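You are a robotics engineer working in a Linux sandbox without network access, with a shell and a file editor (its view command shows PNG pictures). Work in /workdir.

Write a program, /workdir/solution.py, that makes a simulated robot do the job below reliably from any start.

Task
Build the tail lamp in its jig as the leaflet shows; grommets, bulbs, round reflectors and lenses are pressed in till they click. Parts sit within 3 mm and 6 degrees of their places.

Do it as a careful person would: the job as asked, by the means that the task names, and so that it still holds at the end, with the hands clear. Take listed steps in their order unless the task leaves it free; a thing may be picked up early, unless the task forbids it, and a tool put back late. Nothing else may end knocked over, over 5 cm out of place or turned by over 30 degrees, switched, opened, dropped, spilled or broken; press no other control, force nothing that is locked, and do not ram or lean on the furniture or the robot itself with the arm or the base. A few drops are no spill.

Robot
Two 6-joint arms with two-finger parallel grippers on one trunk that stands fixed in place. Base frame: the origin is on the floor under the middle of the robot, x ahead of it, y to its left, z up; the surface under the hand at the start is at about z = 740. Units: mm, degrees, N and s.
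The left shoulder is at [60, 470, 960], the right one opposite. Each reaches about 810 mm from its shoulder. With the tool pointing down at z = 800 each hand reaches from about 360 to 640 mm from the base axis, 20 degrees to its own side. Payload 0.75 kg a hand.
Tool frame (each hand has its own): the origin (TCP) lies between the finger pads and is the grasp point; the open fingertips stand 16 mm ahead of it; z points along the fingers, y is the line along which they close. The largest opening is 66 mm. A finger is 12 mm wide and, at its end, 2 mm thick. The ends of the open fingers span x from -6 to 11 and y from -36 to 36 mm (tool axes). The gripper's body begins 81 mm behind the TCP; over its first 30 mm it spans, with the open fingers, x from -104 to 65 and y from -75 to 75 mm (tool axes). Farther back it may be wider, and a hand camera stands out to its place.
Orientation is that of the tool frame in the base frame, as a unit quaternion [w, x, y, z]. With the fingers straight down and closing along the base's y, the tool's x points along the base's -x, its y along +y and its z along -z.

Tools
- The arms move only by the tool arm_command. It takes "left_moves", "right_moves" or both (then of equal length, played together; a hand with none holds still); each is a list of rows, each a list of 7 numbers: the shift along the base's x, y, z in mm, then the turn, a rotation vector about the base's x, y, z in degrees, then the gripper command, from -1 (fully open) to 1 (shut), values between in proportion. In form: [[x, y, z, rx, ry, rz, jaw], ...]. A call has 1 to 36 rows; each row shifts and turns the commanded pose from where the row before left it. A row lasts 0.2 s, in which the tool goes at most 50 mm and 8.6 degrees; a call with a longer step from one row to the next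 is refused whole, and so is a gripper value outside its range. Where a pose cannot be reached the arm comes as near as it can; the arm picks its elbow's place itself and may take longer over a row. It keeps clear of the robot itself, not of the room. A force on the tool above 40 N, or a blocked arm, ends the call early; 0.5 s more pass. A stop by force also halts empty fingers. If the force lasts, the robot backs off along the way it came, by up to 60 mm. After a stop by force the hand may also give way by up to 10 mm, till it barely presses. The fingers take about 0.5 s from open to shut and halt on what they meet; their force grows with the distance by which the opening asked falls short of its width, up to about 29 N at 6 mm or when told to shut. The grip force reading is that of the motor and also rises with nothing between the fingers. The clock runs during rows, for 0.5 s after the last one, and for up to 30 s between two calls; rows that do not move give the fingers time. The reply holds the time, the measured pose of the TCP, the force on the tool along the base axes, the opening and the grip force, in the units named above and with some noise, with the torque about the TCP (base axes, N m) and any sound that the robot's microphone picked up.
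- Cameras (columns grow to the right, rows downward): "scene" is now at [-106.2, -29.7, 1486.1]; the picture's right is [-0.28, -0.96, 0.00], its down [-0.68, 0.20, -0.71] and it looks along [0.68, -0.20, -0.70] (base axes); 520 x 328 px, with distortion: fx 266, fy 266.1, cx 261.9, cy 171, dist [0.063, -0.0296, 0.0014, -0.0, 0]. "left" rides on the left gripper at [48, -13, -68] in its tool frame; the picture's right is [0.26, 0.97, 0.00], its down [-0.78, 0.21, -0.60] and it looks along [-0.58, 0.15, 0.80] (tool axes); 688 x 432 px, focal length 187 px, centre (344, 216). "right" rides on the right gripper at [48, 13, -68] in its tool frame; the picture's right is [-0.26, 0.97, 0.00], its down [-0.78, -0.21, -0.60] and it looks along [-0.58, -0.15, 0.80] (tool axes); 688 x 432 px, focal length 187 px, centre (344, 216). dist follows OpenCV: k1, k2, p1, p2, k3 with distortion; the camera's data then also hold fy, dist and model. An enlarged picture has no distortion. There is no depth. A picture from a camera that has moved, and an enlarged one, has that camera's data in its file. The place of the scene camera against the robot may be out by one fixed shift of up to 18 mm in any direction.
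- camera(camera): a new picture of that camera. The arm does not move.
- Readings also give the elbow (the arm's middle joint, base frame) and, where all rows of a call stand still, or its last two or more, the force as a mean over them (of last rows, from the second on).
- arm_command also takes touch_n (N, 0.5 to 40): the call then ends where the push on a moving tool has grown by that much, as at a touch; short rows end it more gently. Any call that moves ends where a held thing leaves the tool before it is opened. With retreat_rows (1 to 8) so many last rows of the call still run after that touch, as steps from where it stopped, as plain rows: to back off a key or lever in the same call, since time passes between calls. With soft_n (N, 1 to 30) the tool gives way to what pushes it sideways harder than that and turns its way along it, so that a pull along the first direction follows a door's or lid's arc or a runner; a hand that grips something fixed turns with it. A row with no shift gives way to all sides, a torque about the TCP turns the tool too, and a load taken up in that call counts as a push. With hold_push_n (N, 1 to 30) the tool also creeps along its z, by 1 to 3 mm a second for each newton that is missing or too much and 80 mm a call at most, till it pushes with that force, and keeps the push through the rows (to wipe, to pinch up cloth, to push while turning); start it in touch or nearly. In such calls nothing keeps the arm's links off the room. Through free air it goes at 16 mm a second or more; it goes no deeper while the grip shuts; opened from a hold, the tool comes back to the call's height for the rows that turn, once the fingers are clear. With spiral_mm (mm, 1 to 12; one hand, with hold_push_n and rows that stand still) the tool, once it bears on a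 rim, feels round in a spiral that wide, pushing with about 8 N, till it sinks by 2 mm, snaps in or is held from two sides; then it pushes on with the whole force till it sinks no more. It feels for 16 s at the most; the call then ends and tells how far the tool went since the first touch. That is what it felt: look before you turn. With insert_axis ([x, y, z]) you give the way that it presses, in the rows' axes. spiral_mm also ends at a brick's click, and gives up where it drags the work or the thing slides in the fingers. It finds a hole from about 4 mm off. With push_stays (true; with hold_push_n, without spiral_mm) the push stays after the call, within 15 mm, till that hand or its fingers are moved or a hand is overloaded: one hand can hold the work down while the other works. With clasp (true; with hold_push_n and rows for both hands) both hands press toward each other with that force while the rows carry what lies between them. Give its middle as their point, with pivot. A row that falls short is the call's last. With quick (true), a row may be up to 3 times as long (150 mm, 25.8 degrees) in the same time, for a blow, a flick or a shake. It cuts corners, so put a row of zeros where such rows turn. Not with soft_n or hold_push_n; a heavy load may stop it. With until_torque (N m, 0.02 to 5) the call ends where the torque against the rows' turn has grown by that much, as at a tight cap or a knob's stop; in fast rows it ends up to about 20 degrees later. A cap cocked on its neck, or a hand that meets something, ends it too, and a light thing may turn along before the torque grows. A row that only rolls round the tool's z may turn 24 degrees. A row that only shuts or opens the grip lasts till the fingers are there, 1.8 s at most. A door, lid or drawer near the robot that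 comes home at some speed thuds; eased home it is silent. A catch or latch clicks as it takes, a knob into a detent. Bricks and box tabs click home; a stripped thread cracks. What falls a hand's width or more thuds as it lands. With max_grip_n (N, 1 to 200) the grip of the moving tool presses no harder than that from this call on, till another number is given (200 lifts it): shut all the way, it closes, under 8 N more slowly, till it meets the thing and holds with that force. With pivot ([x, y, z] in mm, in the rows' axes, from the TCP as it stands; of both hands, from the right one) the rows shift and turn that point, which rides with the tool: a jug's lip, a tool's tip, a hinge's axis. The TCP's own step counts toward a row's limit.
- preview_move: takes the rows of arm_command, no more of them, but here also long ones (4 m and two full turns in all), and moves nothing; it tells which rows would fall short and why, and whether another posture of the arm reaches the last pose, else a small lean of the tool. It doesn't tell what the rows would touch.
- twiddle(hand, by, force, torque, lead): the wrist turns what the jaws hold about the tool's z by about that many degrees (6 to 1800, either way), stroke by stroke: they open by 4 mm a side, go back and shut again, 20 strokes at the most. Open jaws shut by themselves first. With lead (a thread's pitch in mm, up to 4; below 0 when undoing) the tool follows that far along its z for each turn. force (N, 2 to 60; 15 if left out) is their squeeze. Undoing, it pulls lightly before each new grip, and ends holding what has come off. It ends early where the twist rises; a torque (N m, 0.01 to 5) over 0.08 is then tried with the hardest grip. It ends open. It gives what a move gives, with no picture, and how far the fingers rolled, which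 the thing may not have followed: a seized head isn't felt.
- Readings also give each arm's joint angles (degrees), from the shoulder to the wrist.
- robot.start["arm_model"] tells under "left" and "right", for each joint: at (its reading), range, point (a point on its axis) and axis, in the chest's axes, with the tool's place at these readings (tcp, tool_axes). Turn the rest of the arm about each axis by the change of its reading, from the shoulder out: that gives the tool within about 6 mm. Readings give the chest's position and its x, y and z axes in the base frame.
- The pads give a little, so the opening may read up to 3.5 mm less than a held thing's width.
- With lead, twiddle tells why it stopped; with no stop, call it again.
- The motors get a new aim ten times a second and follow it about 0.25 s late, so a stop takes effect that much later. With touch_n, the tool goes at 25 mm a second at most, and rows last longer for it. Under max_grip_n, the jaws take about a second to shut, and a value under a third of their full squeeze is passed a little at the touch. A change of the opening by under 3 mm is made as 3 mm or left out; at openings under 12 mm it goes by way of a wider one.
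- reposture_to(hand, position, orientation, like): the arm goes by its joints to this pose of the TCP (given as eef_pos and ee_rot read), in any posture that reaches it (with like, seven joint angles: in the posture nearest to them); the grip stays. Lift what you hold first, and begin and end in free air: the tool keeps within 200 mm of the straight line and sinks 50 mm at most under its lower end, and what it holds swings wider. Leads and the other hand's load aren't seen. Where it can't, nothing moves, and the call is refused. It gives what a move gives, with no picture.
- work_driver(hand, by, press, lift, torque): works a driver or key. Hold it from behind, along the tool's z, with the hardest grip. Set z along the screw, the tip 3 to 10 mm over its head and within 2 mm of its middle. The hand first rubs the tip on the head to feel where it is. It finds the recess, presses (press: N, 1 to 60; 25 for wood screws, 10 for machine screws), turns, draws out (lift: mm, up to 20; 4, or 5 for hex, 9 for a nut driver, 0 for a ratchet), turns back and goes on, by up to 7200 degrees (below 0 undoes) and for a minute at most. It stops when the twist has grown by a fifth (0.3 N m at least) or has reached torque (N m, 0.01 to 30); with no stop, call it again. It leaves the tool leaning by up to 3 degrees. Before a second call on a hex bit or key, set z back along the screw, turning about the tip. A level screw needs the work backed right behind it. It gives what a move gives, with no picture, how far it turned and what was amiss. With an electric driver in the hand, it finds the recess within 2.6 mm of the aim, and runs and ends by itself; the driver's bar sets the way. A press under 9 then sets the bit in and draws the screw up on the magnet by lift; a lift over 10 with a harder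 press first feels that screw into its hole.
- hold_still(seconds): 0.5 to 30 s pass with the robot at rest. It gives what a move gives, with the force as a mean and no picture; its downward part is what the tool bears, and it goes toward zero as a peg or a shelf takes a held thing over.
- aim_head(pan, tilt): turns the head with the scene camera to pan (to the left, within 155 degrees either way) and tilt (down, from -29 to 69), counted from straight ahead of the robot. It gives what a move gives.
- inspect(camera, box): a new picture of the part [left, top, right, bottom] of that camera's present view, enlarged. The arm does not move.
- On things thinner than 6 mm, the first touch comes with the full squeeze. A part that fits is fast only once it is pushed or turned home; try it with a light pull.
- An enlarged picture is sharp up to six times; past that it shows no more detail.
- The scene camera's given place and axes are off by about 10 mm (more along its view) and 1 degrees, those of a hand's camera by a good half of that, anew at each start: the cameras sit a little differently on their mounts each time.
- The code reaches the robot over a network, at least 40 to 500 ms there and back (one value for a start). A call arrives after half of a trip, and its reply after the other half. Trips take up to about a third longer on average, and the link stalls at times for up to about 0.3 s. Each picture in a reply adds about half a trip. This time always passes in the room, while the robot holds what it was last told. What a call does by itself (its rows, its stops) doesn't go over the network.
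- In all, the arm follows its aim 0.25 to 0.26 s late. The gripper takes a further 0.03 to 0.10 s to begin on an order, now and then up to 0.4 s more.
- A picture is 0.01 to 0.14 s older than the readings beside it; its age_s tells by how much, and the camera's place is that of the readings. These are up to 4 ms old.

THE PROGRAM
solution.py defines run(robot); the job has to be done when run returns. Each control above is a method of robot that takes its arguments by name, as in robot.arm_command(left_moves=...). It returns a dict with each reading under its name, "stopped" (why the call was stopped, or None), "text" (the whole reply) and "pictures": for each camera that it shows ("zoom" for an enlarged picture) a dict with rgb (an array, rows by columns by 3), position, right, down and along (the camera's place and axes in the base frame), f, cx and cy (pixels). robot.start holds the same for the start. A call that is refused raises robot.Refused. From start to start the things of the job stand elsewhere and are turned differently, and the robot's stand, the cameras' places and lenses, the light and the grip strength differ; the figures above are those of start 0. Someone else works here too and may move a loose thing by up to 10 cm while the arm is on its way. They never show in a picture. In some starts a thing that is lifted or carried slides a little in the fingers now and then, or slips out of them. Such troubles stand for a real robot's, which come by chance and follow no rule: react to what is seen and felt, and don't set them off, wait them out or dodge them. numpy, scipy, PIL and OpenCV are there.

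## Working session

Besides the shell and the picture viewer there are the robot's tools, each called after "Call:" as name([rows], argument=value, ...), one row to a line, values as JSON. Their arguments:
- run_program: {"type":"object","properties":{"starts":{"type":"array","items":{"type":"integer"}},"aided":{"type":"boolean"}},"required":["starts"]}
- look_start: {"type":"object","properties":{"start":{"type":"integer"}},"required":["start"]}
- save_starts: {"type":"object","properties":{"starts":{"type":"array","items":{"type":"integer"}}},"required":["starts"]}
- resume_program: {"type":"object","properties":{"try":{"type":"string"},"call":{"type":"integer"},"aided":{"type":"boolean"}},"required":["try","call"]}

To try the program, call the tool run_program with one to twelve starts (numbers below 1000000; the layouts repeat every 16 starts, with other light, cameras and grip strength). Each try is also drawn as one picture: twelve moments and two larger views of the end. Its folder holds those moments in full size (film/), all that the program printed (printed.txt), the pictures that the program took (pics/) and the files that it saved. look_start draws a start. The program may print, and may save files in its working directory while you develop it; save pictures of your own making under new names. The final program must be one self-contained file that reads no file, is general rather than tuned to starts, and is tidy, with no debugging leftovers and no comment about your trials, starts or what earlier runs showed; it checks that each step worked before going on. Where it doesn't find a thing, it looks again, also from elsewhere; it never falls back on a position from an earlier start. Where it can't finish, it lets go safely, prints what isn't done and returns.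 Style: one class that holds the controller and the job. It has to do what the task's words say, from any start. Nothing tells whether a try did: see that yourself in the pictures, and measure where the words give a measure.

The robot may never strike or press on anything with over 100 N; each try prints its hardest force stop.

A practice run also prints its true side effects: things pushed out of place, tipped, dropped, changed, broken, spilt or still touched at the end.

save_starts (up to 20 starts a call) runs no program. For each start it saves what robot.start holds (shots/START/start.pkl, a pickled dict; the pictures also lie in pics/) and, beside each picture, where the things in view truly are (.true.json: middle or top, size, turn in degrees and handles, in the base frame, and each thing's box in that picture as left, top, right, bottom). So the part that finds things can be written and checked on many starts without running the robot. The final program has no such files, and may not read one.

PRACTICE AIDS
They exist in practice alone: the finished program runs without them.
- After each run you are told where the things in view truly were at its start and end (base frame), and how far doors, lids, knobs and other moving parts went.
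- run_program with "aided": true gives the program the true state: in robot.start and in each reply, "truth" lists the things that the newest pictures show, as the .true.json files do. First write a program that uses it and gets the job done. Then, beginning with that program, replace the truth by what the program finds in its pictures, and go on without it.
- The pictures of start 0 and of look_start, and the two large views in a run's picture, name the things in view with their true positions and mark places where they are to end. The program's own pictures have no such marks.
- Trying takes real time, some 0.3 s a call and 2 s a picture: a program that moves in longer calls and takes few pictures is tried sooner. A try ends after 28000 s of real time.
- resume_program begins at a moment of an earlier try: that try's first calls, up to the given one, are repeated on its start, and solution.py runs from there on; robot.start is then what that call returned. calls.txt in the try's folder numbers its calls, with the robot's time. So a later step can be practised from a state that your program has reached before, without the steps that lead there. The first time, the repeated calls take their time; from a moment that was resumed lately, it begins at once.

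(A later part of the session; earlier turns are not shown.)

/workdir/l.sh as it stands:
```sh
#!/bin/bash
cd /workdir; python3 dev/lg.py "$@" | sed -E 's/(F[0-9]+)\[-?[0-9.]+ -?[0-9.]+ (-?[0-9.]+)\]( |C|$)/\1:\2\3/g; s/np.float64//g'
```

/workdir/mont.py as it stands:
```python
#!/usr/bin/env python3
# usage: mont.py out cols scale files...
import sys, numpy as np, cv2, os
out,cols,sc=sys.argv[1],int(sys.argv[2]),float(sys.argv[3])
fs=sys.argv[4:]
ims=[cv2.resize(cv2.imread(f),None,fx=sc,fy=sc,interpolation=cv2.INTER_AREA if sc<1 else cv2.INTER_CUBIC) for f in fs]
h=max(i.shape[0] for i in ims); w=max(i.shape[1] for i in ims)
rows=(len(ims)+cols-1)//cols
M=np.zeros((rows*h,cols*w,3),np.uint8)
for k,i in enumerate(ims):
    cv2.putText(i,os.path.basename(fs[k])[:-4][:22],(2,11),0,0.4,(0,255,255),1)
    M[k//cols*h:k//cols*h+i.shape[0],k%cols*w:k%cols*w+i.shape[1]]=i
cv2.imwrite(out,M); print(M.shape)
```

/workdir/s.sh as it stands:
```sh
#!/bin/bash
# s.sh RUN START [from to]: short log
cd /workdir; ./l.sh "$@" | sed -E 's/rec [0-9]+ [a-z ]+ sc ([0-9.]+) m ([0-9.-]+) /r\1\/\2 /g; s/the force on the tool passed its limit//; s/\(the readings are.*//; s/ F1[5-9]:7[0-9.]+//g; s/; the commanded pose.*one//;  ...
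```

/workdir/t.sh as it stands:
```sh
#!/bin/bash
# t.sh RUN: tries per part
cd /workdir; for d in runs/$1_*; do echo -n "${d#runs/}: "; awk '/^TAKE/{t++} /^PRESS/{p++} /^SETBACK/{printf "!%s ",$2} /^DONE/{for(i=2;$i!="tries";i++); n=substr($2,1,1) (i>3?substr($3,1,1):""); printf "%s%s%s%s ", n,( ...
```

Call:
run_program(starts=[81,82,83,84,85,86,90,92,93], aided=true)

```text
start 81: the program ran to its end; ended at 1440 s after 912 calls; force stops 0; side effects: none; picture: runs/030_start81/film.png
truly, at the start (base frame, mm): lamp jig middle [580.0, -30.0, 756.0], turned -90.0 degrees; lamp housing middle [628.0, 277.0, 764.0], turned -88.0 degrees; reflector bowl middle [512.0, -459.0, 762.0], turned -104.0 degrees; reflector bowl middle [720.0, -263.0, 757.0], turned -156.0 degrees; reflector bowl middle [728.0, -379.0, 758.0], turned -160.0 degrees; reflector bowl middle [650.0, -489.0, 753.0], turned -179.0 degrees; steel collar middle [433.0, -276.0, 761.0], turned 147.0 degrees; steel collar middle [548.0, -268.0, 761.0], turned -103.0 degrees; steel collar middle [456.0, -464.0, 761.0], turned -157.0 degrees; amber bulb middle [421.0, -446.0, 770.0], turned -97.0 degrees; white bulb middle [619.0, -273.0, 770.0], turned 76.0 degrees; white bulb middle [497.0, -294.0, 770.0], turned -38.0 degrees; amber bulb middle [633.0, -435.0, 770.0], turned -36.0 degrees; amber lens middle [521.0, 193.0, 767.0], turned -88.0 degrees; red lens middle [517.0, 323.0, 767.0], turned -88.0 degrees; amber lens middle [436.0, 190.0, 767.0], turned -88.0 degrees
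truly, at the end (base frame, mm): lamp jig middle [402.0, -28.0, 756.0], turned -93.0 degrees; lamp housing middle [402.0, -28.0, 777.0], turned -93.0 degrees; steel collar middle [460.0, -31.0, 775.0], turned -169.0 degrees; amber lens middle [418.0, 63.0, 803.0], turned -93.0 degrees; red lens middle [412.0, -28.0, 803.0], turned 87.0 degrees; amber lens middle [407.0, -120.0, 803.0], turned -93.0 degrees; round reflector middle [353.0, -55.0, 776.0], turned 135.0 degrees; round reflector middle [356.0, 5.0, 776.0], turned 103.0 degrees; rubber grommet middle [455.0, -123.0, 769.0], turned -26.0 degrees
The tail lamp is built.

start 82: the program ran to its end; ended at 1583 s after 864 calls; force stops 0; side effects: none; picture: runs/030_start82/film.png
truly, at the start (base frame, mm): lamp jig middle [420.0, -86.0, 756.0], turned -4.0 degrees; lamp housing middle [585.0, 200.0, 764.0], turned -86.0 degrees; reflector bowl middle [330.0, -282.0, 762.0], turned -92.0 degrees; reflector bowl middle [526.0, -407.0, 762.0], turned -163.0 degrees; reflector bowl middle [628.0, -510.0, 753.0], turned 80.0 degrees; reflector bowl middle [512.0, -535.0, 762.0], turned -15.0 degrees; steel collar middle [380.0, -448.0, 761.0], turned -180.0 degrees; steel collar middle [423.0, -434.0, 761.0], turned -112.0 degrees; steel collar middle [384.0, -557.0, 761.0], turned 24.0 degrees; amber bulb middle [360.0, -517.0, 770.0], turned 135.0 degrees; white bulb middle [451.0, -356.0, 770.0], turned -90.0 degrees; white bulb middle [512.0, -473.0, 770.0], turned 50.0 degrees; amber bulb middle [504.0, -606.0, 761.0], turned 105.0 degrees; amber lens middle [418.0, 90.0, 767.0], turned -90.0 degrees; red lens middle [442.0, 222.0, 767.0], turned -90.0 degrees; amber lens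 middle [333.0, 90.0, 767.0], turned -90.0 degrees
truly, at the end (base frame, mm): lamp jig middle [376.0, -74.0, 756.0], turned -4.0 degrees; lamp housing middle [375.0, -73.0, 777.0], turned -3.0 degrees; reflector bowl middle [330.0, -282.0, 762.0], turned -92.0 degrees; reflector bowl middle [526.0, -407.0, 762.0], turned -163.0 degrees; reflector bowl middle [628.0, -510.0, 753.0], turned 80.0 degrees; reflector bowl middle [512.0, -535.0, 762.0], turned -15.0 degrees; steel collar middle [380.0, -448.0, 761.0], turned -180.0 degrees; steel collar middle [423.0, -434.0, 761.0], turned -112.0 degrees; steel collar middle [384.0, -557.0, 761.0], turned 24.0 degrees; amber bulb middle [360.0, -517.0, 770.0], turned 135.0 degrees; white bulb middle [451.0, -356.0, 770.0], turned -90.0 degrees; white bulb middle [512.0, -473.0, 770.0], turned 50.0 degrees; amber bulb middle [504.0, -606.0, 761.0], turned 105.0 degrees; amber lens middle [387.0, 50.0, 767.0], turned -120.0 degrees; red lens middle [464.0, 199.0, 767.0], turned -2.0 degrees; amber lens middle [332.0, 91.0, 767.0], turned -90.0 degrees
Trying again: the left arm was stopped: stopped in row 4 (left hand): the held thing left the tool; the commanded pose is now the measured one.
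Trying again: test drop.
Trying again: the red lens is not where it was seen.
Trying again: the red lens is not where it was seen.
Trying again: the red lens does not go in.
Trying again: the red lens does not go in.
Trying again: the red lens does not go in.
Trying again: the red lens does not go in.
Trying again: the red lens does not go in.
Trying again: test drop.
Not fitted: amber lens, amber lens

start 83: the program ran to its end; ended at 1486 s after 976 calls; force stops 0; side effects: none; picture: runs/030_start83/film.png
truly, at the start (base frame, mm): lamp jig middle [480.0, -30.0, 756.0], turned -90.0 degrees; lamp housing middle [581.0, 319.0, 764.0], turned 91.0 degrees; reflector bowl middle [592.0, -224.0, 762.0], turned 7.0 degrees; reflector bowl middle [418.0, -278.0, 762.0], turned 74.0 degrees; reflector bowl middle [597.0, -363.0, 762.0], turned 129.0 degrees; reflector bowl middle [555.0, -438.0, 762.0], turned -90.0 degrees; steel collar middle [342.0, -250.0, 762.0], turned -90.0 degrees; steel collar middle [367.0, -370.0, 761.0], turned -22.0 degrees; steel collar middle [340.0, -479.0, 752.0], turned 58.0 degrees; amber bulb middle [354.0, -161.0, 750.0], turned -46.0 degrees; white bulb middle [515.0, -392.0, 759.0], turned -100.0 degrees; white bulb middle [452.0, -335.0, 770.0], turned 58.0 degrees; amber bulb middle [527.0, -505.0, 761.0], turned 144.0 degrees; amber lens middle [418.0, 190.0, 767.0], turned -90.0 degrees; red lens middle [430.0, 374.0, 767.0], turned 88.0 degrees; amber lens middle [331.0, 227.0, 767.0], turned -180.0 degrees
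truly, at the end (base frame, mm): lamp jig middle [345.0, -29.0, 756.0], turned -92.0 degrees; lamp housing middle [346.0, -28.0, 777.0], turned -93.0 degrees; reflector bowl middle [354.0, -56.0, 789.0], turned 131.0 degrees; steel collar middle [408.0, 60.0, 775.0], turned -36.0 degrees; steel collar middle [399.0, -123.0, 775.0], turned -26.0 degrees; steel collar middle [403.0, -32.0, 775.0], turned 42.0 degrees; amber bulb middle [351.0, -121.0, 794.0], turned -94.0 degrees; white bulb middle [354.0, -56.0, 794.0], turned 88.0 degrees; amber lens middle [360.0, 63.0, 803.0], turned -93.0 degrees; red lens middle [356.0, -29.0, 803.0], turned 87.0 degrees; amber lens middle [351.0, -121.0, 803.0], turned 87.0 degrees; round reflector middle [299.0, 4.0, 776.0], turned -163.0 degrees; round reflector middle [296.0, -56.0, 776.0], turned 14.0 degrees; rubber grommet middle [399.0, -123.0, 769.0], turned 173.0 degrees; bulb parts board middle [450.0, -330.0, 752.0], turned -90.0 degrees; worn brake pad middle [583.0, 653.0, 907.0], turned -105.0 degrees
The tail lamp is built.

start 84: the program ran to its end; ended at 1781 s after 1082 calls; force stops 0; side effects: none; picture: runs/030_start84/film.png
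truly, at the start (base frame, mm): lamp jig middle [571.0, -12.0, 756.0], turned -14.0 degrees; lamp housing middle [633.0, 269.0, 764.0], turned -89.0 degrees; reflector bowl middle [706.0, -182.0, 757.0], turned -164.0 degrees; reflector bowl middle [720.0, -313.0, 757.0], turned 124.0 degrees; reflector bowl middle [655.0, -366.0, 762.0], turned -90.0 degrees; reflector bowl middle [654.0, -530.0, 753.0], turned -148.0 degrees; steel collar middle [401.0, -296.0, 761.0], turned 10.0 degrees; steel collar middle [438.0, -304.0, 761.0], turned -64.0 degrees; steel collar middle [400.0, -488.0, 749.0], turned -176.0 degrees; amber bulb middle [494.0, -203.0, 770.0], turned -56.0 degrees; white bulb middle [522.0, -300.0, 770.0], turned 3.0 degrees; white bulb middle [407.0, -379.0, 770.0], turned 103.0 degrees; amber bulb middle [550.0, -446.0, 770.0], turned -104.0 degrees; amber lens middle [524.0, 187.0, 767.0], turned -89.0 degrees; red lens middle [522.0, 317.0, 767.0], turned -89.0 degrees; amber lens middle [439.0, 186.0, 767.0], turned -89.0 degrees
truly, at the end (base frame, mm): lamp jig middle [460.0, -5.0, 756.0], turned 2.0 degrees; lamp housing middle [460.0, -4.0, 777.0], turned 2.0 degrees; reflector bowl middle [486.0, 6.0, 789.0], turned 0.0 degrees; steel collar middle [458.0, 54.0, 775.0], turned -67.0 degrees; steel collar middle [366.0, 51.0, 775.0], turned -64.0 degrees; steel collar middle [550.0, 56.0, 775.0], turned -90.0 degrees; amber bulb middle [367.0, 3.0, 794.0], turned -179.0 degrees; white bulb middle [432.0, 5.0, 794.0], turned 2.0 degrees; amber lens middle [367.0, 3.0, 803.0], turned 1.0 degrees; red lens middle [459.0, 6.0, 803.0], turned -178.0 degrees; amber lens middle [551.0, 9.0, 803.0], turned 2.0 degrees; round reflector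 middle [431.0, -53.0, 776.0], turned 178.0 degrees; round reflector middle [491.0, -51.0, 776.0], turned -58.0 degrees; rubber grommet middle [366.0, 51.0, 769.0], turned -132.0 degrees; rubber grommet middle [458.0, 54.0, 769.0], turned -62.0 degrees; rubber grommet middle [550.0, 57.0, 769.0], turned 42.0 degrees
The tail lamp is built.

start 85: the program ran to its end; ended at 1306 s after 847 calls; force stops 0; side effects: none; picture: runs/030_start85/film.png
truly, at the start (base frame, mm): lamp jig middle [511.0, 30.0, 756.0], turned 179.0 degrees; lamp housing middle [528.0, 270.0, 764.0], turned -90.0 degrees; reflector bowl middle [591.0, -212.0, 762.0], turned -156.0 degrees; reflector bowl middle [532.0, -325.0, 762.0], turned 81.0 degrees; reflector bowl middle [623.0, -284.0, 753.0], turned -155.0 degrees; reflector bowl middle [474.0, -494.0, 758.0], turned 64.0 degrees; steel collar middle [465.0, -292.0, 761.0], turned -62.0 degrees; steel collar middle [302.0, -286.0, 761.0], turned -55.0 degrees; steel collar middle [408.0, -459.0, 761.0], turned -86.0 degrees; amber bulb middle [514.0, -202.0, 770.0], turned -35.0 degrees; white bulb middle [632.0, -316.0, 750.0], turned -87.0 degrees; white bulb middle [460.0, -377.0, 770.0], turned 157.0 degrees; amber bulb middle [526.0, -512.0, 761.0], turned 99.0 degrees; amber lens middle [418.0, 190.0, 767.0], turned -90.0 degrees; red lens middle [405.0, 388.0, 767.0], turned -101.0 degrees; amber lens middle [333.0, 190.0, 767.0], turned -90.0 degrees
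truly, at the end (base frame, mm): lamp jig middle [392.0, 4.0, 756.0], turned 180.0 degrees; lamp housing middle [391.0, 4.0, 777.0], turned -180.0 degrees; reflector bowl middle [299.0, -7.0, 789.0], turned 116.0 degrees; steel collar middle [483.0, -54.0, 775.0], turned -154.0 degrees; steel collar middle [391.0, -54.0, 775.0], turned -64.0 degrees; steel collar middle [299.0, -55.0, 775.0], turned -75.0 degrees; amber bulb middle [483.0, -6.0, 794.0], turned -1.0 degrees; amber lens middle [483.0, -6.0, 803.0], turned 0.0 degrees; red lens middle [391.0, -6.0, 803.0], turned 0.0 degrees; amber lens middle [299.0, -7.0, 803.0], turned -180.0 degrees; round reflector middle [361.0, 51.0, 776.0], turned 7.0 degrees; round reflector middle [421.0, 52.0, 776.0], turned -108.0 degrees; rubber grommet middle [299.0, -55.0, 769.0], turned -68.0 degrees; rubber grommet middle [391.0, -54.0, 769.0], turned 105.0 degrees; rubber grommet middle [483.0, -54.0, 769.0], turned -71.0 degrees; rusty pad pin middle [583.0, 654.0, 921.0], turned -105.0 degrees
Trying again: the white bulb is not where it was seen.
Trying again: the right hand fell short of its place.
The tail lamp is built.

start 86: the program ran to its end; ended at 949 s after 477 calls; force stops 0; side effects: none; picture: runs/030_start86/film.png
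truly, at the start (base frame, mm): lamp jig middle [480.0, -30.0, 756.0], turned -90.0 degrees; lamp housing middle [528.0, 270.0, 764.0], turned -90.0 degrees; reflector bowl middle [415.0, -464.0, 762.0], turned 78.0 degrees; reflector bowl middle [592.0, -300.0, 762.0], turned -5.0 degrees; reflector bowl middle [555.0, -366.0, 762.0], turned -90.0 degrees; reflector bowl middle [571.0, -517.0, 753.0], turned -19.0 degrees; steel collar middle [507.0, -347.0, 761.0], turned 180.0 degrees; steel collar middle [341.0, -384.0, 761.0], turned -70.0 degrees; steel collar middle [595.0, -464.0, 761.0], turned 15.0 degrees; amber bulb middle [446.0, -219.0, 770.0], turned 79.0 degrees; white bulb middle [452.0, -323.0, 770.0], turned -74.0 degrees; white bulb middle [446.0, -366.0, 770.0], turned -21.0 degrees; amber bulb middle [496.0, -483.0, 761.0], turned -161.0 degrees; amber lens middle [418.0, 190.0, 767.0], turned -90.0 degrees; red lens middle [418.0, 320.0, 767.0], turned -90.0 degrees; amber lens middle [333.0, 190.0, 767.0], turned -90.0 degrees
truly, at the end (base frame, mm): lamp jig middle [332.0, -27.0, 756.0], turned -92.0 degrees; lamp housing middle [333.0, -27.0, 777.0], turned -93.0 degrees; reflector bowl middle [415.0, -464.0, 762.0], turned 78.0 degrees; reflector bowl middle [592.0, -300.0, 762.0], turned -5.0 degrees; reflector bowl middle [555.0, -366.0, 762.0], turned -90.0 degrees; reflector bowl middle [571.0, -517.0, 753.0], turned -19.0 degrees; steel collar middle [341.0, -384.0, 761.0], turned -70.0 degrees; amber bulb middle [446.0, -219.0, 770.0], turned 79.0 degrees; white bulb middle [452.0, -323.0, 770.0], turned -74.0 degrees; white bulb middle [446.0, -366.0, 770.0], turned -21.0 degrees; amber bulb middle [496.0, -483.0, 761.0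], turned -161.0 degrees; amber lens middle [339.0, -119.0, 803.0], turned -93.0 degrees; red lens middle [343.0, -27.0, 803.0], turned -93.0 degrees; amber lens middle [348.0, 64.0, 803.0], turned 88.0 degrees; round reflector middle [312.0, 332.0, 758.0], turned -160.0 degrees; round reflector middle [309.0, 253.0, 758.0], turned -133.0 degrees
Trying again: test drop.
Trying again: test drop.
Trying again: test drop.
Trying again: test drop.

start 90: the program ran to its end; ended at 1521 s after 863 calls; force stops 0; side effects: none; picture: runs/030_start90/film.png
truly, at the start (base frame, mm): lamp jig middle [437.0, -50.0, 756.0], turned -1.0 degrees; lamp housing middle [564.0, 281.0, 764.0], turned -97.0 degrees; reflector bowl middle [550.0, -210.0, 762.0], turned -88.0 degrees; reflector bowl middle [553.0, -282.0, 762.0], turned -88.0 degrees; reflector bowl middle [555.0, -354.0, 762.0], turned -88.0 degrees; reflector bowl middle [549.0, -485.0, 758.0], turned -172.0 degrees; steel collar middle [374.0, -268.0, 761.0], turned 81.0 degrees; steel collar middle [505.0, -278.0, 761.0], turned 119.0 degrees; steel collar middle [337.0, -445.0, 761.0], turned -156.0 degrees; amber bulb middle [439.0, -427.0, 770.0], turned -160.0 degrees; white bulb middle [612.0, -282.0, 761.0], turned -75.0 degrees; white bulb middle [488.0, -318.0, 770.0], turned -25.0 degrees; amber bulb middle [494.0, -502.0, 750.0], turned 10.0 degrees; amber lens middle [403.0, 216.0, 767.0], turned -170.0 degrees; red lens middle [408.0, 322.0, 767.0], turned -89.0 degrees; amber lens middle [316.0, 272.0, 767.0], turned -114.0 degrees
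truly, at the end (base frame, mm): lamp jig middle [390.0, -38.0, 756.0], turned -1.0 degrees; lamp housing middle [390.0, -37.0, 777.0], turned -1.0 degrees; reflector bowl middle [482.0, -29.0, 789.0], turned -173.0 degrees; reflector bowl middle [298.0, -25.0, 789.0], turned -82.0 degrees; steel collar middle [299.0, 22.0, 775.0], turned 114.0 degrees; steel collar middle [483.0, 19.0, 775.0], turned -90.0 degrees; steel collar middle [391.0, 21.0, 775.0], turned -160.0 degrees; white bulb middle [417.0, -28.0, 794.0], turned -3.0 degrees; amber lens middle [298.0, -26.0, 803.0], turned 179.0 degrees; red lens middle [390.0, -27.0, 803.0], turned 179.0 degrees; amber lens middle [482.0, -29.0, 803.0], turned -1.0 degrees; round reflector middle [419.0, -86.0, 776.0], turned -85.0 degrees; round reflector middle [359.0, -85.0, 776.0], turned -131.0 degrees; rubber grommet middle [299.0, 22.0, 769.0], turned -33.0 degrees; rubber grommet middle [391.0, 21.0, 769.0], turned -76.0 degrees; rubber grommet middle [483.0, 19.0, 769.0], turned 50.0 degrees
The tail lamp is built.

start 92: the program ran to its end; ended at 1404 s after 887 calls; force stops 0; side effects: none; picture: runs/030_start92/film.png
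truly, at the start (base frame, mm): lamp jig middle [453.0, -97.0, 756.0], turned -168.0 degrees; lamp housing middle [602.0, 269.0, 764.0], turned -8.0 degrees; reflector bowl middle [555.0, -272.0, 762.0], turned -90.0 degrees; reflector bowl middle [628.0, -342.0, 758.0], turned 22.0 degrees; reflector bowl middle [622.0, -413.0, 753.0], turned 92.0 degrees; reflector bowl middle [579.0, -483.0, 762.0], turned 173.0 degrees; steel collar middle [436.0, -342.0, 761.0], turned -152.0 degrees; steel collar middle [369.0, -336.0, 761.0], turned 58.0 degrees; steel collar middle [282.0, -491.0, 747.0], turned -111.0 degrees; amber bulb middle [369.0, -438.0, 770.0], turned -160.0 degrees; white bulb middle [537.0, -366.0, 770.0], turned 170.0 degrees; white bulb middle [312.0, -366.0, 770.0], turned -159.0 degrees; amber bulb middle [501.0, -518.0, 770.0], turned 116.0 degrees; amber lens middle [418.0, 149.0, 767.0], turned -97.0 degrees; red lens middle [434.0, 278.0, 767.0], turned -97.0 degrees; amber lens middle [334.0, 159.0, 767.0], turned -97.0 degrees
truly, at the end (base frame, mm): lamp jig middle [382.0, -19.0, 756.0], turned -179.0 degrees; lamp housing middle [382.0, -20.0, 777.0], turned -178.0 degrees; reflector bowl middle [290.0, -33.0, 789.0], turned -83.0 degrees; reflector bowl middle [409.0, -29.0, 789.0], turned 11.0 degrees; reflector bowl middle [355.0, -31.0, 789.0], turned 96.0 degrees; reflector bowl middle [474.0, -27.0, 789.0], turned 105.0 degrees; steel collar middle [475.0, -75.0, 775.0], turned -149.0 degrees; steel collar middle [383.0, -78.0, 775.0], turned 43.0 degrees; steel collar middle [291.0, -81.0, 775.0], turned -29.0 degrees; amber bulb middle [474.0, -27.0, 794.0], turned -179.0 degrees; white bulb middle [355.0, -31.0, 794.0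], turned -177.0 degrees; amber lens middle [474.0, -27.0, 803.0], turned 2.0 degrees; red lens middle [382.0, -30.0, 803.0], turned 2.0 degrees; amber lens middle [290.0, -33.0, 803.0], turned 2.0 degrees; round reflector middle [410.0, 29.0, 776.0], turned -96.0 degrees; round reflector middle [350.0, 27.0, 776.0], turned -96.0 degrees
Trying again: the bowl is not where it was seen.
The tail lamp is built.

start 93: the program ran to its end; ended at 1254 s after 834 calls; force stops 0; side effects: none; picture: runs/030_start93/film.png
truly, at the start (base frame, mm): lamp jig middle [525.0, -84.0, 756.0], turned 177.0 degrees; lamp housing middle [587.0, 254.0, 764.0], turned -92.0 degrees; reflector bowl middle [555.0, -222.0, 762.0], turned -90.0 degrees; reflector bowl middle [555.0, -294.0, 762.0], turned -90.0 degrees; reflector bowl middle [555.0, -366.0, 762.0], turned -90.0 degrees; reflector bowl middle [555.0, -533.0, 753.0], turned 133.0 degrees; steel collar middle [311.0, -367.0, 761.0], turned -118.0 degrees; steel collar middle [472.0, -258.0, 761.0], turned 66.0 degrees; steel collar middle [385.0, -480.0, 752.0], turned -176.0 degrees; amber bulb middle [369.0, -207.0, 759.0], turned -172.0 degrees; white bulb middle [392.0, -353.0, 770.0], turned 158.0 degrees; white bulb middle [445.0, -347.0, 770.0], turned -15.0 degrees; amber bulb middle [498.0, -448.0, 770.0], turned 34.0 degrees; amber lens middle [418.0, 190.0, 767.0], turned -90.0 degrees; red lens middle [418.0, 320.0, 767.0], turned -90.0 degrees; amber lens middle [333.0, 190.0, 767.0], turned -90.0 degrees
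truly, at the end (base frame, mm): lamp jig middle [419.0, -27.0, 756.0], turned 152.0 degrees; lamp housing middle [418.0, -27.0, 777.0], turned 153.0 degrees; reflector bowl middle [495.0, -79.0, 789.0], turned -129.0 degrees; reflector bowl middle [332.0, 6.0, 789.0], turned -86.0 degrees; steel collar middle [473.0, -121.0, 775.0], turned -112.0 degrees; steel collar middle [392.0, -79.0, 775.0], turned 74.0 degrees; steel collar middle [310.0, -37.0, 775.0], turned 143.0 degrees; amber bulb middle [332.0, 6.0, 794.0], turned 153.0 degrees; white bulb middle [438.0, -48.0, 794.0], turned 153.0 degrees; amber lens middle [495.0, -78.0, 803.0], turned -27.0 degrees; red lens middle [414.0, -36.0, 803.0], turned 153.0 degrees; amber lens middle [332.0, 6.0, 803.0], turned -28.0 degrees; round reflector middle [414.0, 29.0, 776.0], turned -78.0 degrees; round reflector middle [467.0, 2.0, 776.0], turned -166.0 degrees; rubber grommet middle [310.0, -37.0, 769.0], turned 53.0 degrees; rubber grommet middle [473.0, -121.0, 769.0], turned -55.0 degrees
The tail lamp is built.
```

```bash
cd /workdir; ./t.sh 030; ./s.sh 030 82 | cut -c1-420 | grep -v '^hover' | head -50; ./s.sh 030 86 | cut -c1-300 | grep -E 'EXAM|TAKE|DROP'
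```

```text
030_start81: h g/p1 g/p1 g/t2/p1 c c2 c b b b2/t2 b3/t2 wb3 wb2 ab ab r r rl/p1 al/p1 al/p1 END cpu 231 rss 267
030_start82: !72 h/t2 !135 !155 !239 !341 !454 !578 !693 !815 !858 END cpu 277 rss 300
030_start83: h/t2 g/p1 g4/p1 g/p1 c c c/p1 b b b b2 wb3 wb/t2 ab/p1 ab3/p1 r r/t3 rl/p1 al/p1 al/p1 END cpu 262 rss 254
030_start84: h g/p1 g/t2/p1 g/t3/p1 c4/p1 c c/t2/p1 b b b2/t2 b2/t2 wb/t2 wb2/p1 ab2/p1 ab/p1 r r/t3 rl/p1 al/p1 al/p1 END cpu 342 rss 254
030_start85: h g/p1 g/p1 g/p1 c c c b b b b/t2 wb !498 !525 wb/t2/p1 ab2 ab r r rl/p1 al/p1 al/p1 END cpu 266 rss 303
030_start86: h !118 rl/t4/p1 !224 !250 !274 al/t6/p1 al/t4/p1 END cpu 240 rss 302END quit
030_start90: h g/p1 g/p1 g2/p1 c c/p1 c/p2 b b b b/t2 wb wb ab ab/t2 r/p1 r/p1 rl/p1 al/p1 al/p1 END cpu 233 rss 269
030_start92: h g/p1 g/p1 g/p1 c3 c4 c3/t2 !397 b4/t2 b2 b b/t2 wb wb ab/p1 ab r r rl/p1 al/p1 al/p1 END cpu 220 rss 299
030_start93: h g/p1 g/p1 g/p1 c c c b b b b wb wb ab ab/t2/p1 r r/t3 rl/p1 al/p1 al/p1 END cpu 226 rss 266

SLIDE left [421.3 -77.4] -4 -> [376.3 -62.4] -4 grip 44 51.9 33.6 SLID [376.5 -65.5] -4
@60 EXAM housing [587 197 763] lean 0 cost 0.9 left e[0.5 -3 0.2] yaw 94/94 tilt 0/0
TAKE housing left w56 cost 0.9 gtilt 23 slant 23 seat [0 0] grip 71 55.5 32.9
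!! 72 stopped in row 4 (left hand): the held thing left the tool
SETBACK 72 the left arm was stopped: stopped in row 4 (left hand): the held thing left the tool
@85 EXAM housing [585 199 764] lean 1 cost 0.9 left e[0.5 -3.2 0.2] yaw 94/94 tilt 0/0
TAKE housing left w56 cost 0.9 gtilt 23 slant 22 seat [0 0] grip 97 55.5 33.3 NIS23
@121 EXAM red lens [443 218 767] lean 0 cost 1.0 left e[1.2 -2.9 -0.5] yaw 90/90 tilt 0/0
TAKE red lens left w56 cost 1.0 gtilt 23 slant 23 seat [0 0] grip 130 54.9 32.8 DROP red lens 135 6 19 [441 123 844]
SETBACK 135 test drop
@148 EXAM red lens [496 185 769] lean 178 cost 16.0 left r0.52/0.59 lean 179 moved [1 1.7 -1] r0.61/0.55 lean 179 moved [-0.2 -0.1 -0.4] e[-0.3 -3.2 1.1] yaw 135/136 tilt 180/180
TAKE red lens left w56 cost 15.9 gtilt -150 slant 30 seat [0 0] stop (([425., 414., 798]), 90)
SETBACK 155 the red lens is not where it was seen
@166 EXAM red lens [537 246 768] lean 178 cost 13.9 left r0.58/0.46 lean 179 moved [-0.7 1.7 -0.4] r0.58/0.45 lean 179 moved [-0.7 1.7 -0.5] r0.54/0.54 lean 178 moved [-3.3 2.5 0.5] NIS19 r0.58/0.56 lean 179 moved [0.5 0.2 -1.1] e[-2.8 -0.6 1.8] yaw 134/134 tilt 179/180
TAKE red lens left w56 cost 14.2 gtilt 135 slant 44 seat [0 0] stop (([476., 210., 807]), 90) grip 179 54.9 33.0 F2:784.8
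@188 EXAM red lens [475 225 808] lean 91 cost 6.5 left r0.81/0.42 lean 90 moved [0.5 3.4 -4.5] r0.61/0.20 lean 39 moved [17 85.4 -3.9] NIS33 r0.60/0.33 lean 91 moved [-2.2 -2.1 2.1] r0.52/0.36 lean 91 moved [-1.6 0.7 1] r0.49/0.16 lean 90 moved [9.3 -4.4 -5] e[3.5 -1.6 -3.1] yaw 61/92 tilt 90/90
TAKE red lens left w56 cost 9.4 gtilt 53 slant 37 seat [0 0] stop (([468., 212., 749]), 0) NIS23 grip 201 55.1 32.7 F2:778.3
@209 EXAM red lens [469 213 768] lean 1 cost 3.1 left r0.80/0.37 lean 1 moved [1.5 1.5 1.9] r0.51/0.16 lean 94 moved [28.6 25 20.4] NIS17 r0.59/0.42 lean 179 moved [1.4 2.1 0.7] NIS24 r0.52/0.53 lean 178 moved [-0.2 -0.2 -0.1] e[0.9 -3.4 1] yaw 42/42 tilt 179/180
TAKE red lens left w56 cost 12.5 gtilt -135 slant 45 seat [0 0] stop (([415., 378., 798]), 90) grip 223 54.9 32.5 F2:800
@232 EXAM red lens [420 395 798] lean 90 cost 6.5 left r0.50/0.29 lean 90 moved [-0.3 -3.6 -0.8] r0.67/-0.00 lean 90 moved [-11.5 49.8 -14.5] r0.63/0.41 lean 90 moved [1.1 -4 -1.6] r0.63/0.41 lean 90 moved [1.1 -4 -1.6] r0.57/0.38 lean 89 moved [7 -0.7 -4.1] r0.45/0.26 lean 91 moved [1.3 1.3 1] r0.43/-0.10 lean 1 moved [-2 97.9 -36.7]
SETBACK 239 the red lens is not where it was seen
@249 EXAM red lens [431 399 784] lean 91 cost 7.6 left r0.49/0.27 lean 91 moved [-12.5 -5.6 12.9] r0.77/0.08 lean 159 moved [37.1 216.9 -31.2] r0.65/0.40 lean 90 moved [-7.4 -6 9.3] r0.60/0.38 lean 90 moved [-12.9 -7.9 13] r0.50/0.05 lean 90 moved [18.1 17.4 8.7] NIS33 r0.79/0.32 lean 90 moved [-0.1 0 0] r0.45/0.18 lean 91 moved [0.9 3.2 -0.1] e[-3.3 -0.8 -2.7] yaw 96/76 tilt 90/90
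TAKE red lens left w56 cost 7.4 gtilt 30 slant 60 seat [0 0] NIS15 grip 265 54.9 33.1
SETBACK 341 the red lens does not go in F2:776.3
@360 EXAM red lens [469 213 768] lean 0 cost 8.4 left r0.84/0.43 lean 1 moved [-2.7 1.6 1.1] r0.66/0.25 lean 90 moved [-62.9 -15.2 25] e[1.2 -1 -0.2] yaw 15/16 tilt 0/180
TAKE red lens left w56 cost 8.4 gtilt 23 slant 22 seat [0 0] grip 371 54.9 33.3
SETBACK 454 the red lens does not go in F2:773.6
@474 EXAM red lens [462 197 769] lean 0 cost 8.6 left r0.85/0.54 lean 1 moved [-0.2 0 1] e[2.4 -3.8 -0.3] yaw 180/0 tilt 0/180
TAKE red lens left w56 cost 8.5 gtilt 23 slant 22 seat [0 0] NIS20 grip 484 54.9 32.8 NIS19
SETBACK 578 the red lens does not go in F2:771.3
@598 EXAM red lens [468 194 771] lean 1 cost 8.6 left r0.82/0.52 lean 0 moved [-1.1 -2.2 0.9] e[1.6 -1.9 -0.3] yaw 177/178 tilt 0/180
TAKE red lens left w56 cost 8.7 gtilt 23 slant 22 seat [0 0] grip 608 54.9 32.7
SETBACK 693 the red lens does not go in F2:773.8
@712 EXAM red lens [463 196 769] lean 0 cost 8.7 left r0.85/0.57 lean 0 moved [-0.6 0 0.5] e[1.6 -2.5 -0.1] yaw 0/1 tilt 0/180
TAKE red lens left w56 cost 8.7 gtilt 23 slant 22 seat [0 0] grip 721 54.9 33.0
SETBACK 815 the red lens does not go in F2:772.9 GIVEUP red lens
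@835 EXAM amber lens [417 85 767] lean 0 cost 0.3 left e[0.7 -2.6 -0.7] yaw 90/90 tilt 0/0
TAKE amber lens left w58 cost 0.0 gtilt 7 slant 7 seat [-92 0] grip 853 56.8 33.3 DROP amber lens 858 4 15 [385 39 830]
SETBACK 858 test drop
END cpu 277 rss 300
@70 EXAM housing [529 268 764] lean 0 cost 0.0 left e[-1.3 -1.3 0] yaw 90/90 tilt 0/0
TAKE housing left w56 cost 0.0 gtilt 7 slant 7 seat [0 0] grip 83 55.4 32.9
@106 EXAM red lens [416 319 767] lean 0 cost 0.0 left e[-1.5 -0.3 -0.8] yaw 90/90 tilt 0/0
TAKE red lens left w56 cost 0.0 gtilt 7 slant 7 seat [0 0] grip 113 55.0 32.9 DROP red lens 118 6 26 [429 239 830]
@130 EXAM red lens [367 318 771] lean 175 cost 12.5 left r0.38/0.14 lean 179 moved [6.7 9.1 -2.4] r0.65/-0.02 lean 80 moved [-57.7 -35.3 -14.7] r0.44/0.00 lean 2 moved [-8.4 -7.2 -1.9] r0.57/0.39 lean 179 moved [-2.1 -2 -2.8] r0.55/0.35 lean 179 moved [-2.4 -2.2 -3.1] r0.74/0.28 lean 84 moved [-16.2
TAKE red lens left w56 cost 12.3 gtilt -135 slant 38 seat [0 0] stop (([509., 292., 807]), 90) grip 142 55.0 32.7 F2:785.5
@151 EXAM red lens [500 277 811] lean 90 cost 6.0 left r0.57/0.45 lean 91 moved [0.9 0.1 -4.2] r0.52/0.40 lean 176 moved [-70.6 -130.5 -41.4] NIS24 r0.53/0.46 lean 91 moved [0.5 -1 -1.1] r0.53/0.45 lean 91 moved [1 -1.7 -1.6] r0.51/0.43 lean 91 moved [0.2 -0.7 -0.9] NIS25 r0.76/0.26 lean 90 moved [-
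TAKE red lens left w56 cost 6.0 gtilt 45 slant 45 seat [0 0] stop (([508., 300., 749]), 0) NIS37 grip 163 55.0 32.6 F2:774.8
@172 EXAM red lens [507 301 768] lean 0 cost -0.0 left e[-4.2 -1.8 -2.1] yaw 58/58 tilt 0/0
TAKE red lens left w56 cost -0.0 gtilt 7 slant 7 seat [0 0] grip 180 55.0 33.1 NIS41
@210 EXAM amber lens [420 188 767] lean 0 cost 1.2 left e[-1.8 1.1 -0.8] yaw 90/90 tilt 0/0
TAKE amber lens left w56 cost 0.0 gtilt 7 slant 7 seat [-92 0] grip 219 54.8 33.2 DROP amber lens 224 1 8 [409 162 857]
@236 EXAM amber lens [330 190 767] lean 0 cost 1.2 left NIS36 e[-1.7 -1 -0.4] yaw 90/90 tilt 0/0
TAKE amber lens left w56 cost 1.2 gtilt 30 slant 30 seat [92 0] grip 245 54.8 33.3 DROP amber lens 250 3 13 [365 92 857]
@262 EXAM amber lens [415 180 767] lean 0 cost 8.2 left NIS45 e[-2.3 0.4 -0.7] yaw 85/85 tilt 0/0
TAKE amber lens left w56 cost 2.9 gtilt 30 slant 30 seat [92 0] grip 269 54.8 32.7 DROP amber lens 274 2 13 [423 119 857]
@286 EXAM amber lens [421 135 768] lean 178 cost 12.0 left r0.55/0.59 lean 179 moved [0 -0.1 -0.3] r0.56/0.73 lean 179 moved [0.1 -0.9 -1.1] e[-1.5 0.7 1.8] yaw 169/169 tilt 179/180
TAKE amber lens left w58 cost 12.2 gtilt -135 slant 46 seat [-92 0] stop (([477., 236., 777]), 90) grip 295 56.8 32.9 F2:778.7
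@304 EXAM amber lens [467 221 777] lean 90 cost 6.0 left r0.85/1.00 lean 92 moved [0.2 3.6 -2.7] r0.83/0.83 lean 90 moved [0.1 0 0] e[-1.2 1.4 -1.3] yaw 149/149 tilt 90/90
TAKE amber lens left w58 cost 6.0 gtilt -45 slant 45 seat [-92 0] stop (([428., 324., 749]), 0) grip 315 57.0 33.1 F2:774.5
@324 EXAM amber lens [428 325 767] lean 0 cost -0.0 left e[-1.5 0.8 -2.6] yaw 179/179 tilt 0/0
TAKE amber lens left w56 cost -0.0 gtilt 7 slant 8 seat [-92 0] grip 331 54.8 33.0
@362 EXAM amber lens [472 8 759] lean 178 cost 16.1 left r0.64/0.56 lean 0 moved [1.6 -0.7 -1] r0.54/0.55 lean 179 moved [0.2 1 -0.5] e[-1.2 -0.4 1.2] yaw 148/58 tilt 0/180
TAKE amber lens right w58 cost 4.1 gtilt 23 slant 22 seat [92 0] stop (([492., -108., 740]), 0) grip 378 54.8 32.7 F2:767
@387 EXAM amber lens [496 -107 761] lean 1 cost -0.0 right r0.60/0.59 lean 179 moved [-2.4 3.9 2.4] r0.60/0.57 lean 179 moved [0 0 0.1] e[-1.5 0.3 0.9] yaw 90/90 tilt 179/180
TAKE amber lens right w56 cost 13.7 gtilt 142 slant 38 seat [92 0] stop (([500., -22., 769]), 90) grip 399 54.8 32.4 F2:772.8
@409 EXAM amber lens [501 -3 772] lean 90 cost 7.6 left r0.81/0.82 lean 90 moved [-0.9 4 -2.6] r0.63/0.44 lean 93 moved [-0.1 -1.2 0.3] r0.63/0.44 lean 93 moved [-0.1 -1.2 0.3] r0.42/0.03 lean 90 moved [16.7 15.3 -16.3] e[-0.3 0.5 -0.5] yaw 176/86 tilt 90/90
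TAKE amber lens left w58 cost 7.7 gtilt 45 slant 45 seat [92 0] stop (([508., -92., 740]), 0) grip 421 54.8 33.0 F2:770.7
@431 EXAM amber lens [508 -93 760] lean 1 cost -0.0 right r0.83/1.04 lean 1 moved [-2.1 -2.1 2] e[-0.7 0.8 -0.4] yaw 138/138 tilt 0/0
TAKE amber lens right w56 cost 0.7 gtilt 7 slant 7 seat [92 0] grip 443 54.8 33.5
```

```bash
cd /workdir; ls runs/030_start82/o | grep _R | tr '\n' ' '; ls runs/030_start86/o | grep _R | tr '\n' ' '; python3 mont.py v/a.png 4 0.55 $(ls runs/030_start82/o/*_R*.jpg | sed -n '5,24p')
```

```text
0150_Rredlens.jpg 0153_Rredlens.jpg 0168_Rredlens.jpg 0170_Rredlens.jpg 0190_Rredlens.jpg 0192_Rredlens.jpg 0212_Rredlens.jpg 0215_Rredlens.jpg 0217_Rredlens.jpg 0235_Rredlens.jpg 0237_Rredlens.jpg 0239_Rredlens.jpg 0251_Rredlens.jpg 0253_Rredlens.jpg 0256_Rredlens.jpg 0362_Rredlens.jpg 0476_Rredlens.jpg 0600_Rredlens.jpg 0714_Rredlens.jpg 0132_Rredlens.jpg 0134_Rredlens.jpg 0136_Rredlens.jpg 0154_Rredlens.jpg 0156_Rredlens.jpg 0158_Rredlens.jpg 0288_Ramberlens.jpg 0290_Ramberlens.jpg 0307_Ramberlens.jpg 0309_Ramberlens.jpg 0364_Ramberlens.jpg 0367_Ramberlens.jpg 0389_Ramberlens.jpg 0391_Ramberlens.jpg 0413_Ramberlens.jpg 0415_Ramberlens.jpg 0435_Ramberlens.jpg (952, 1512, 3)
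```

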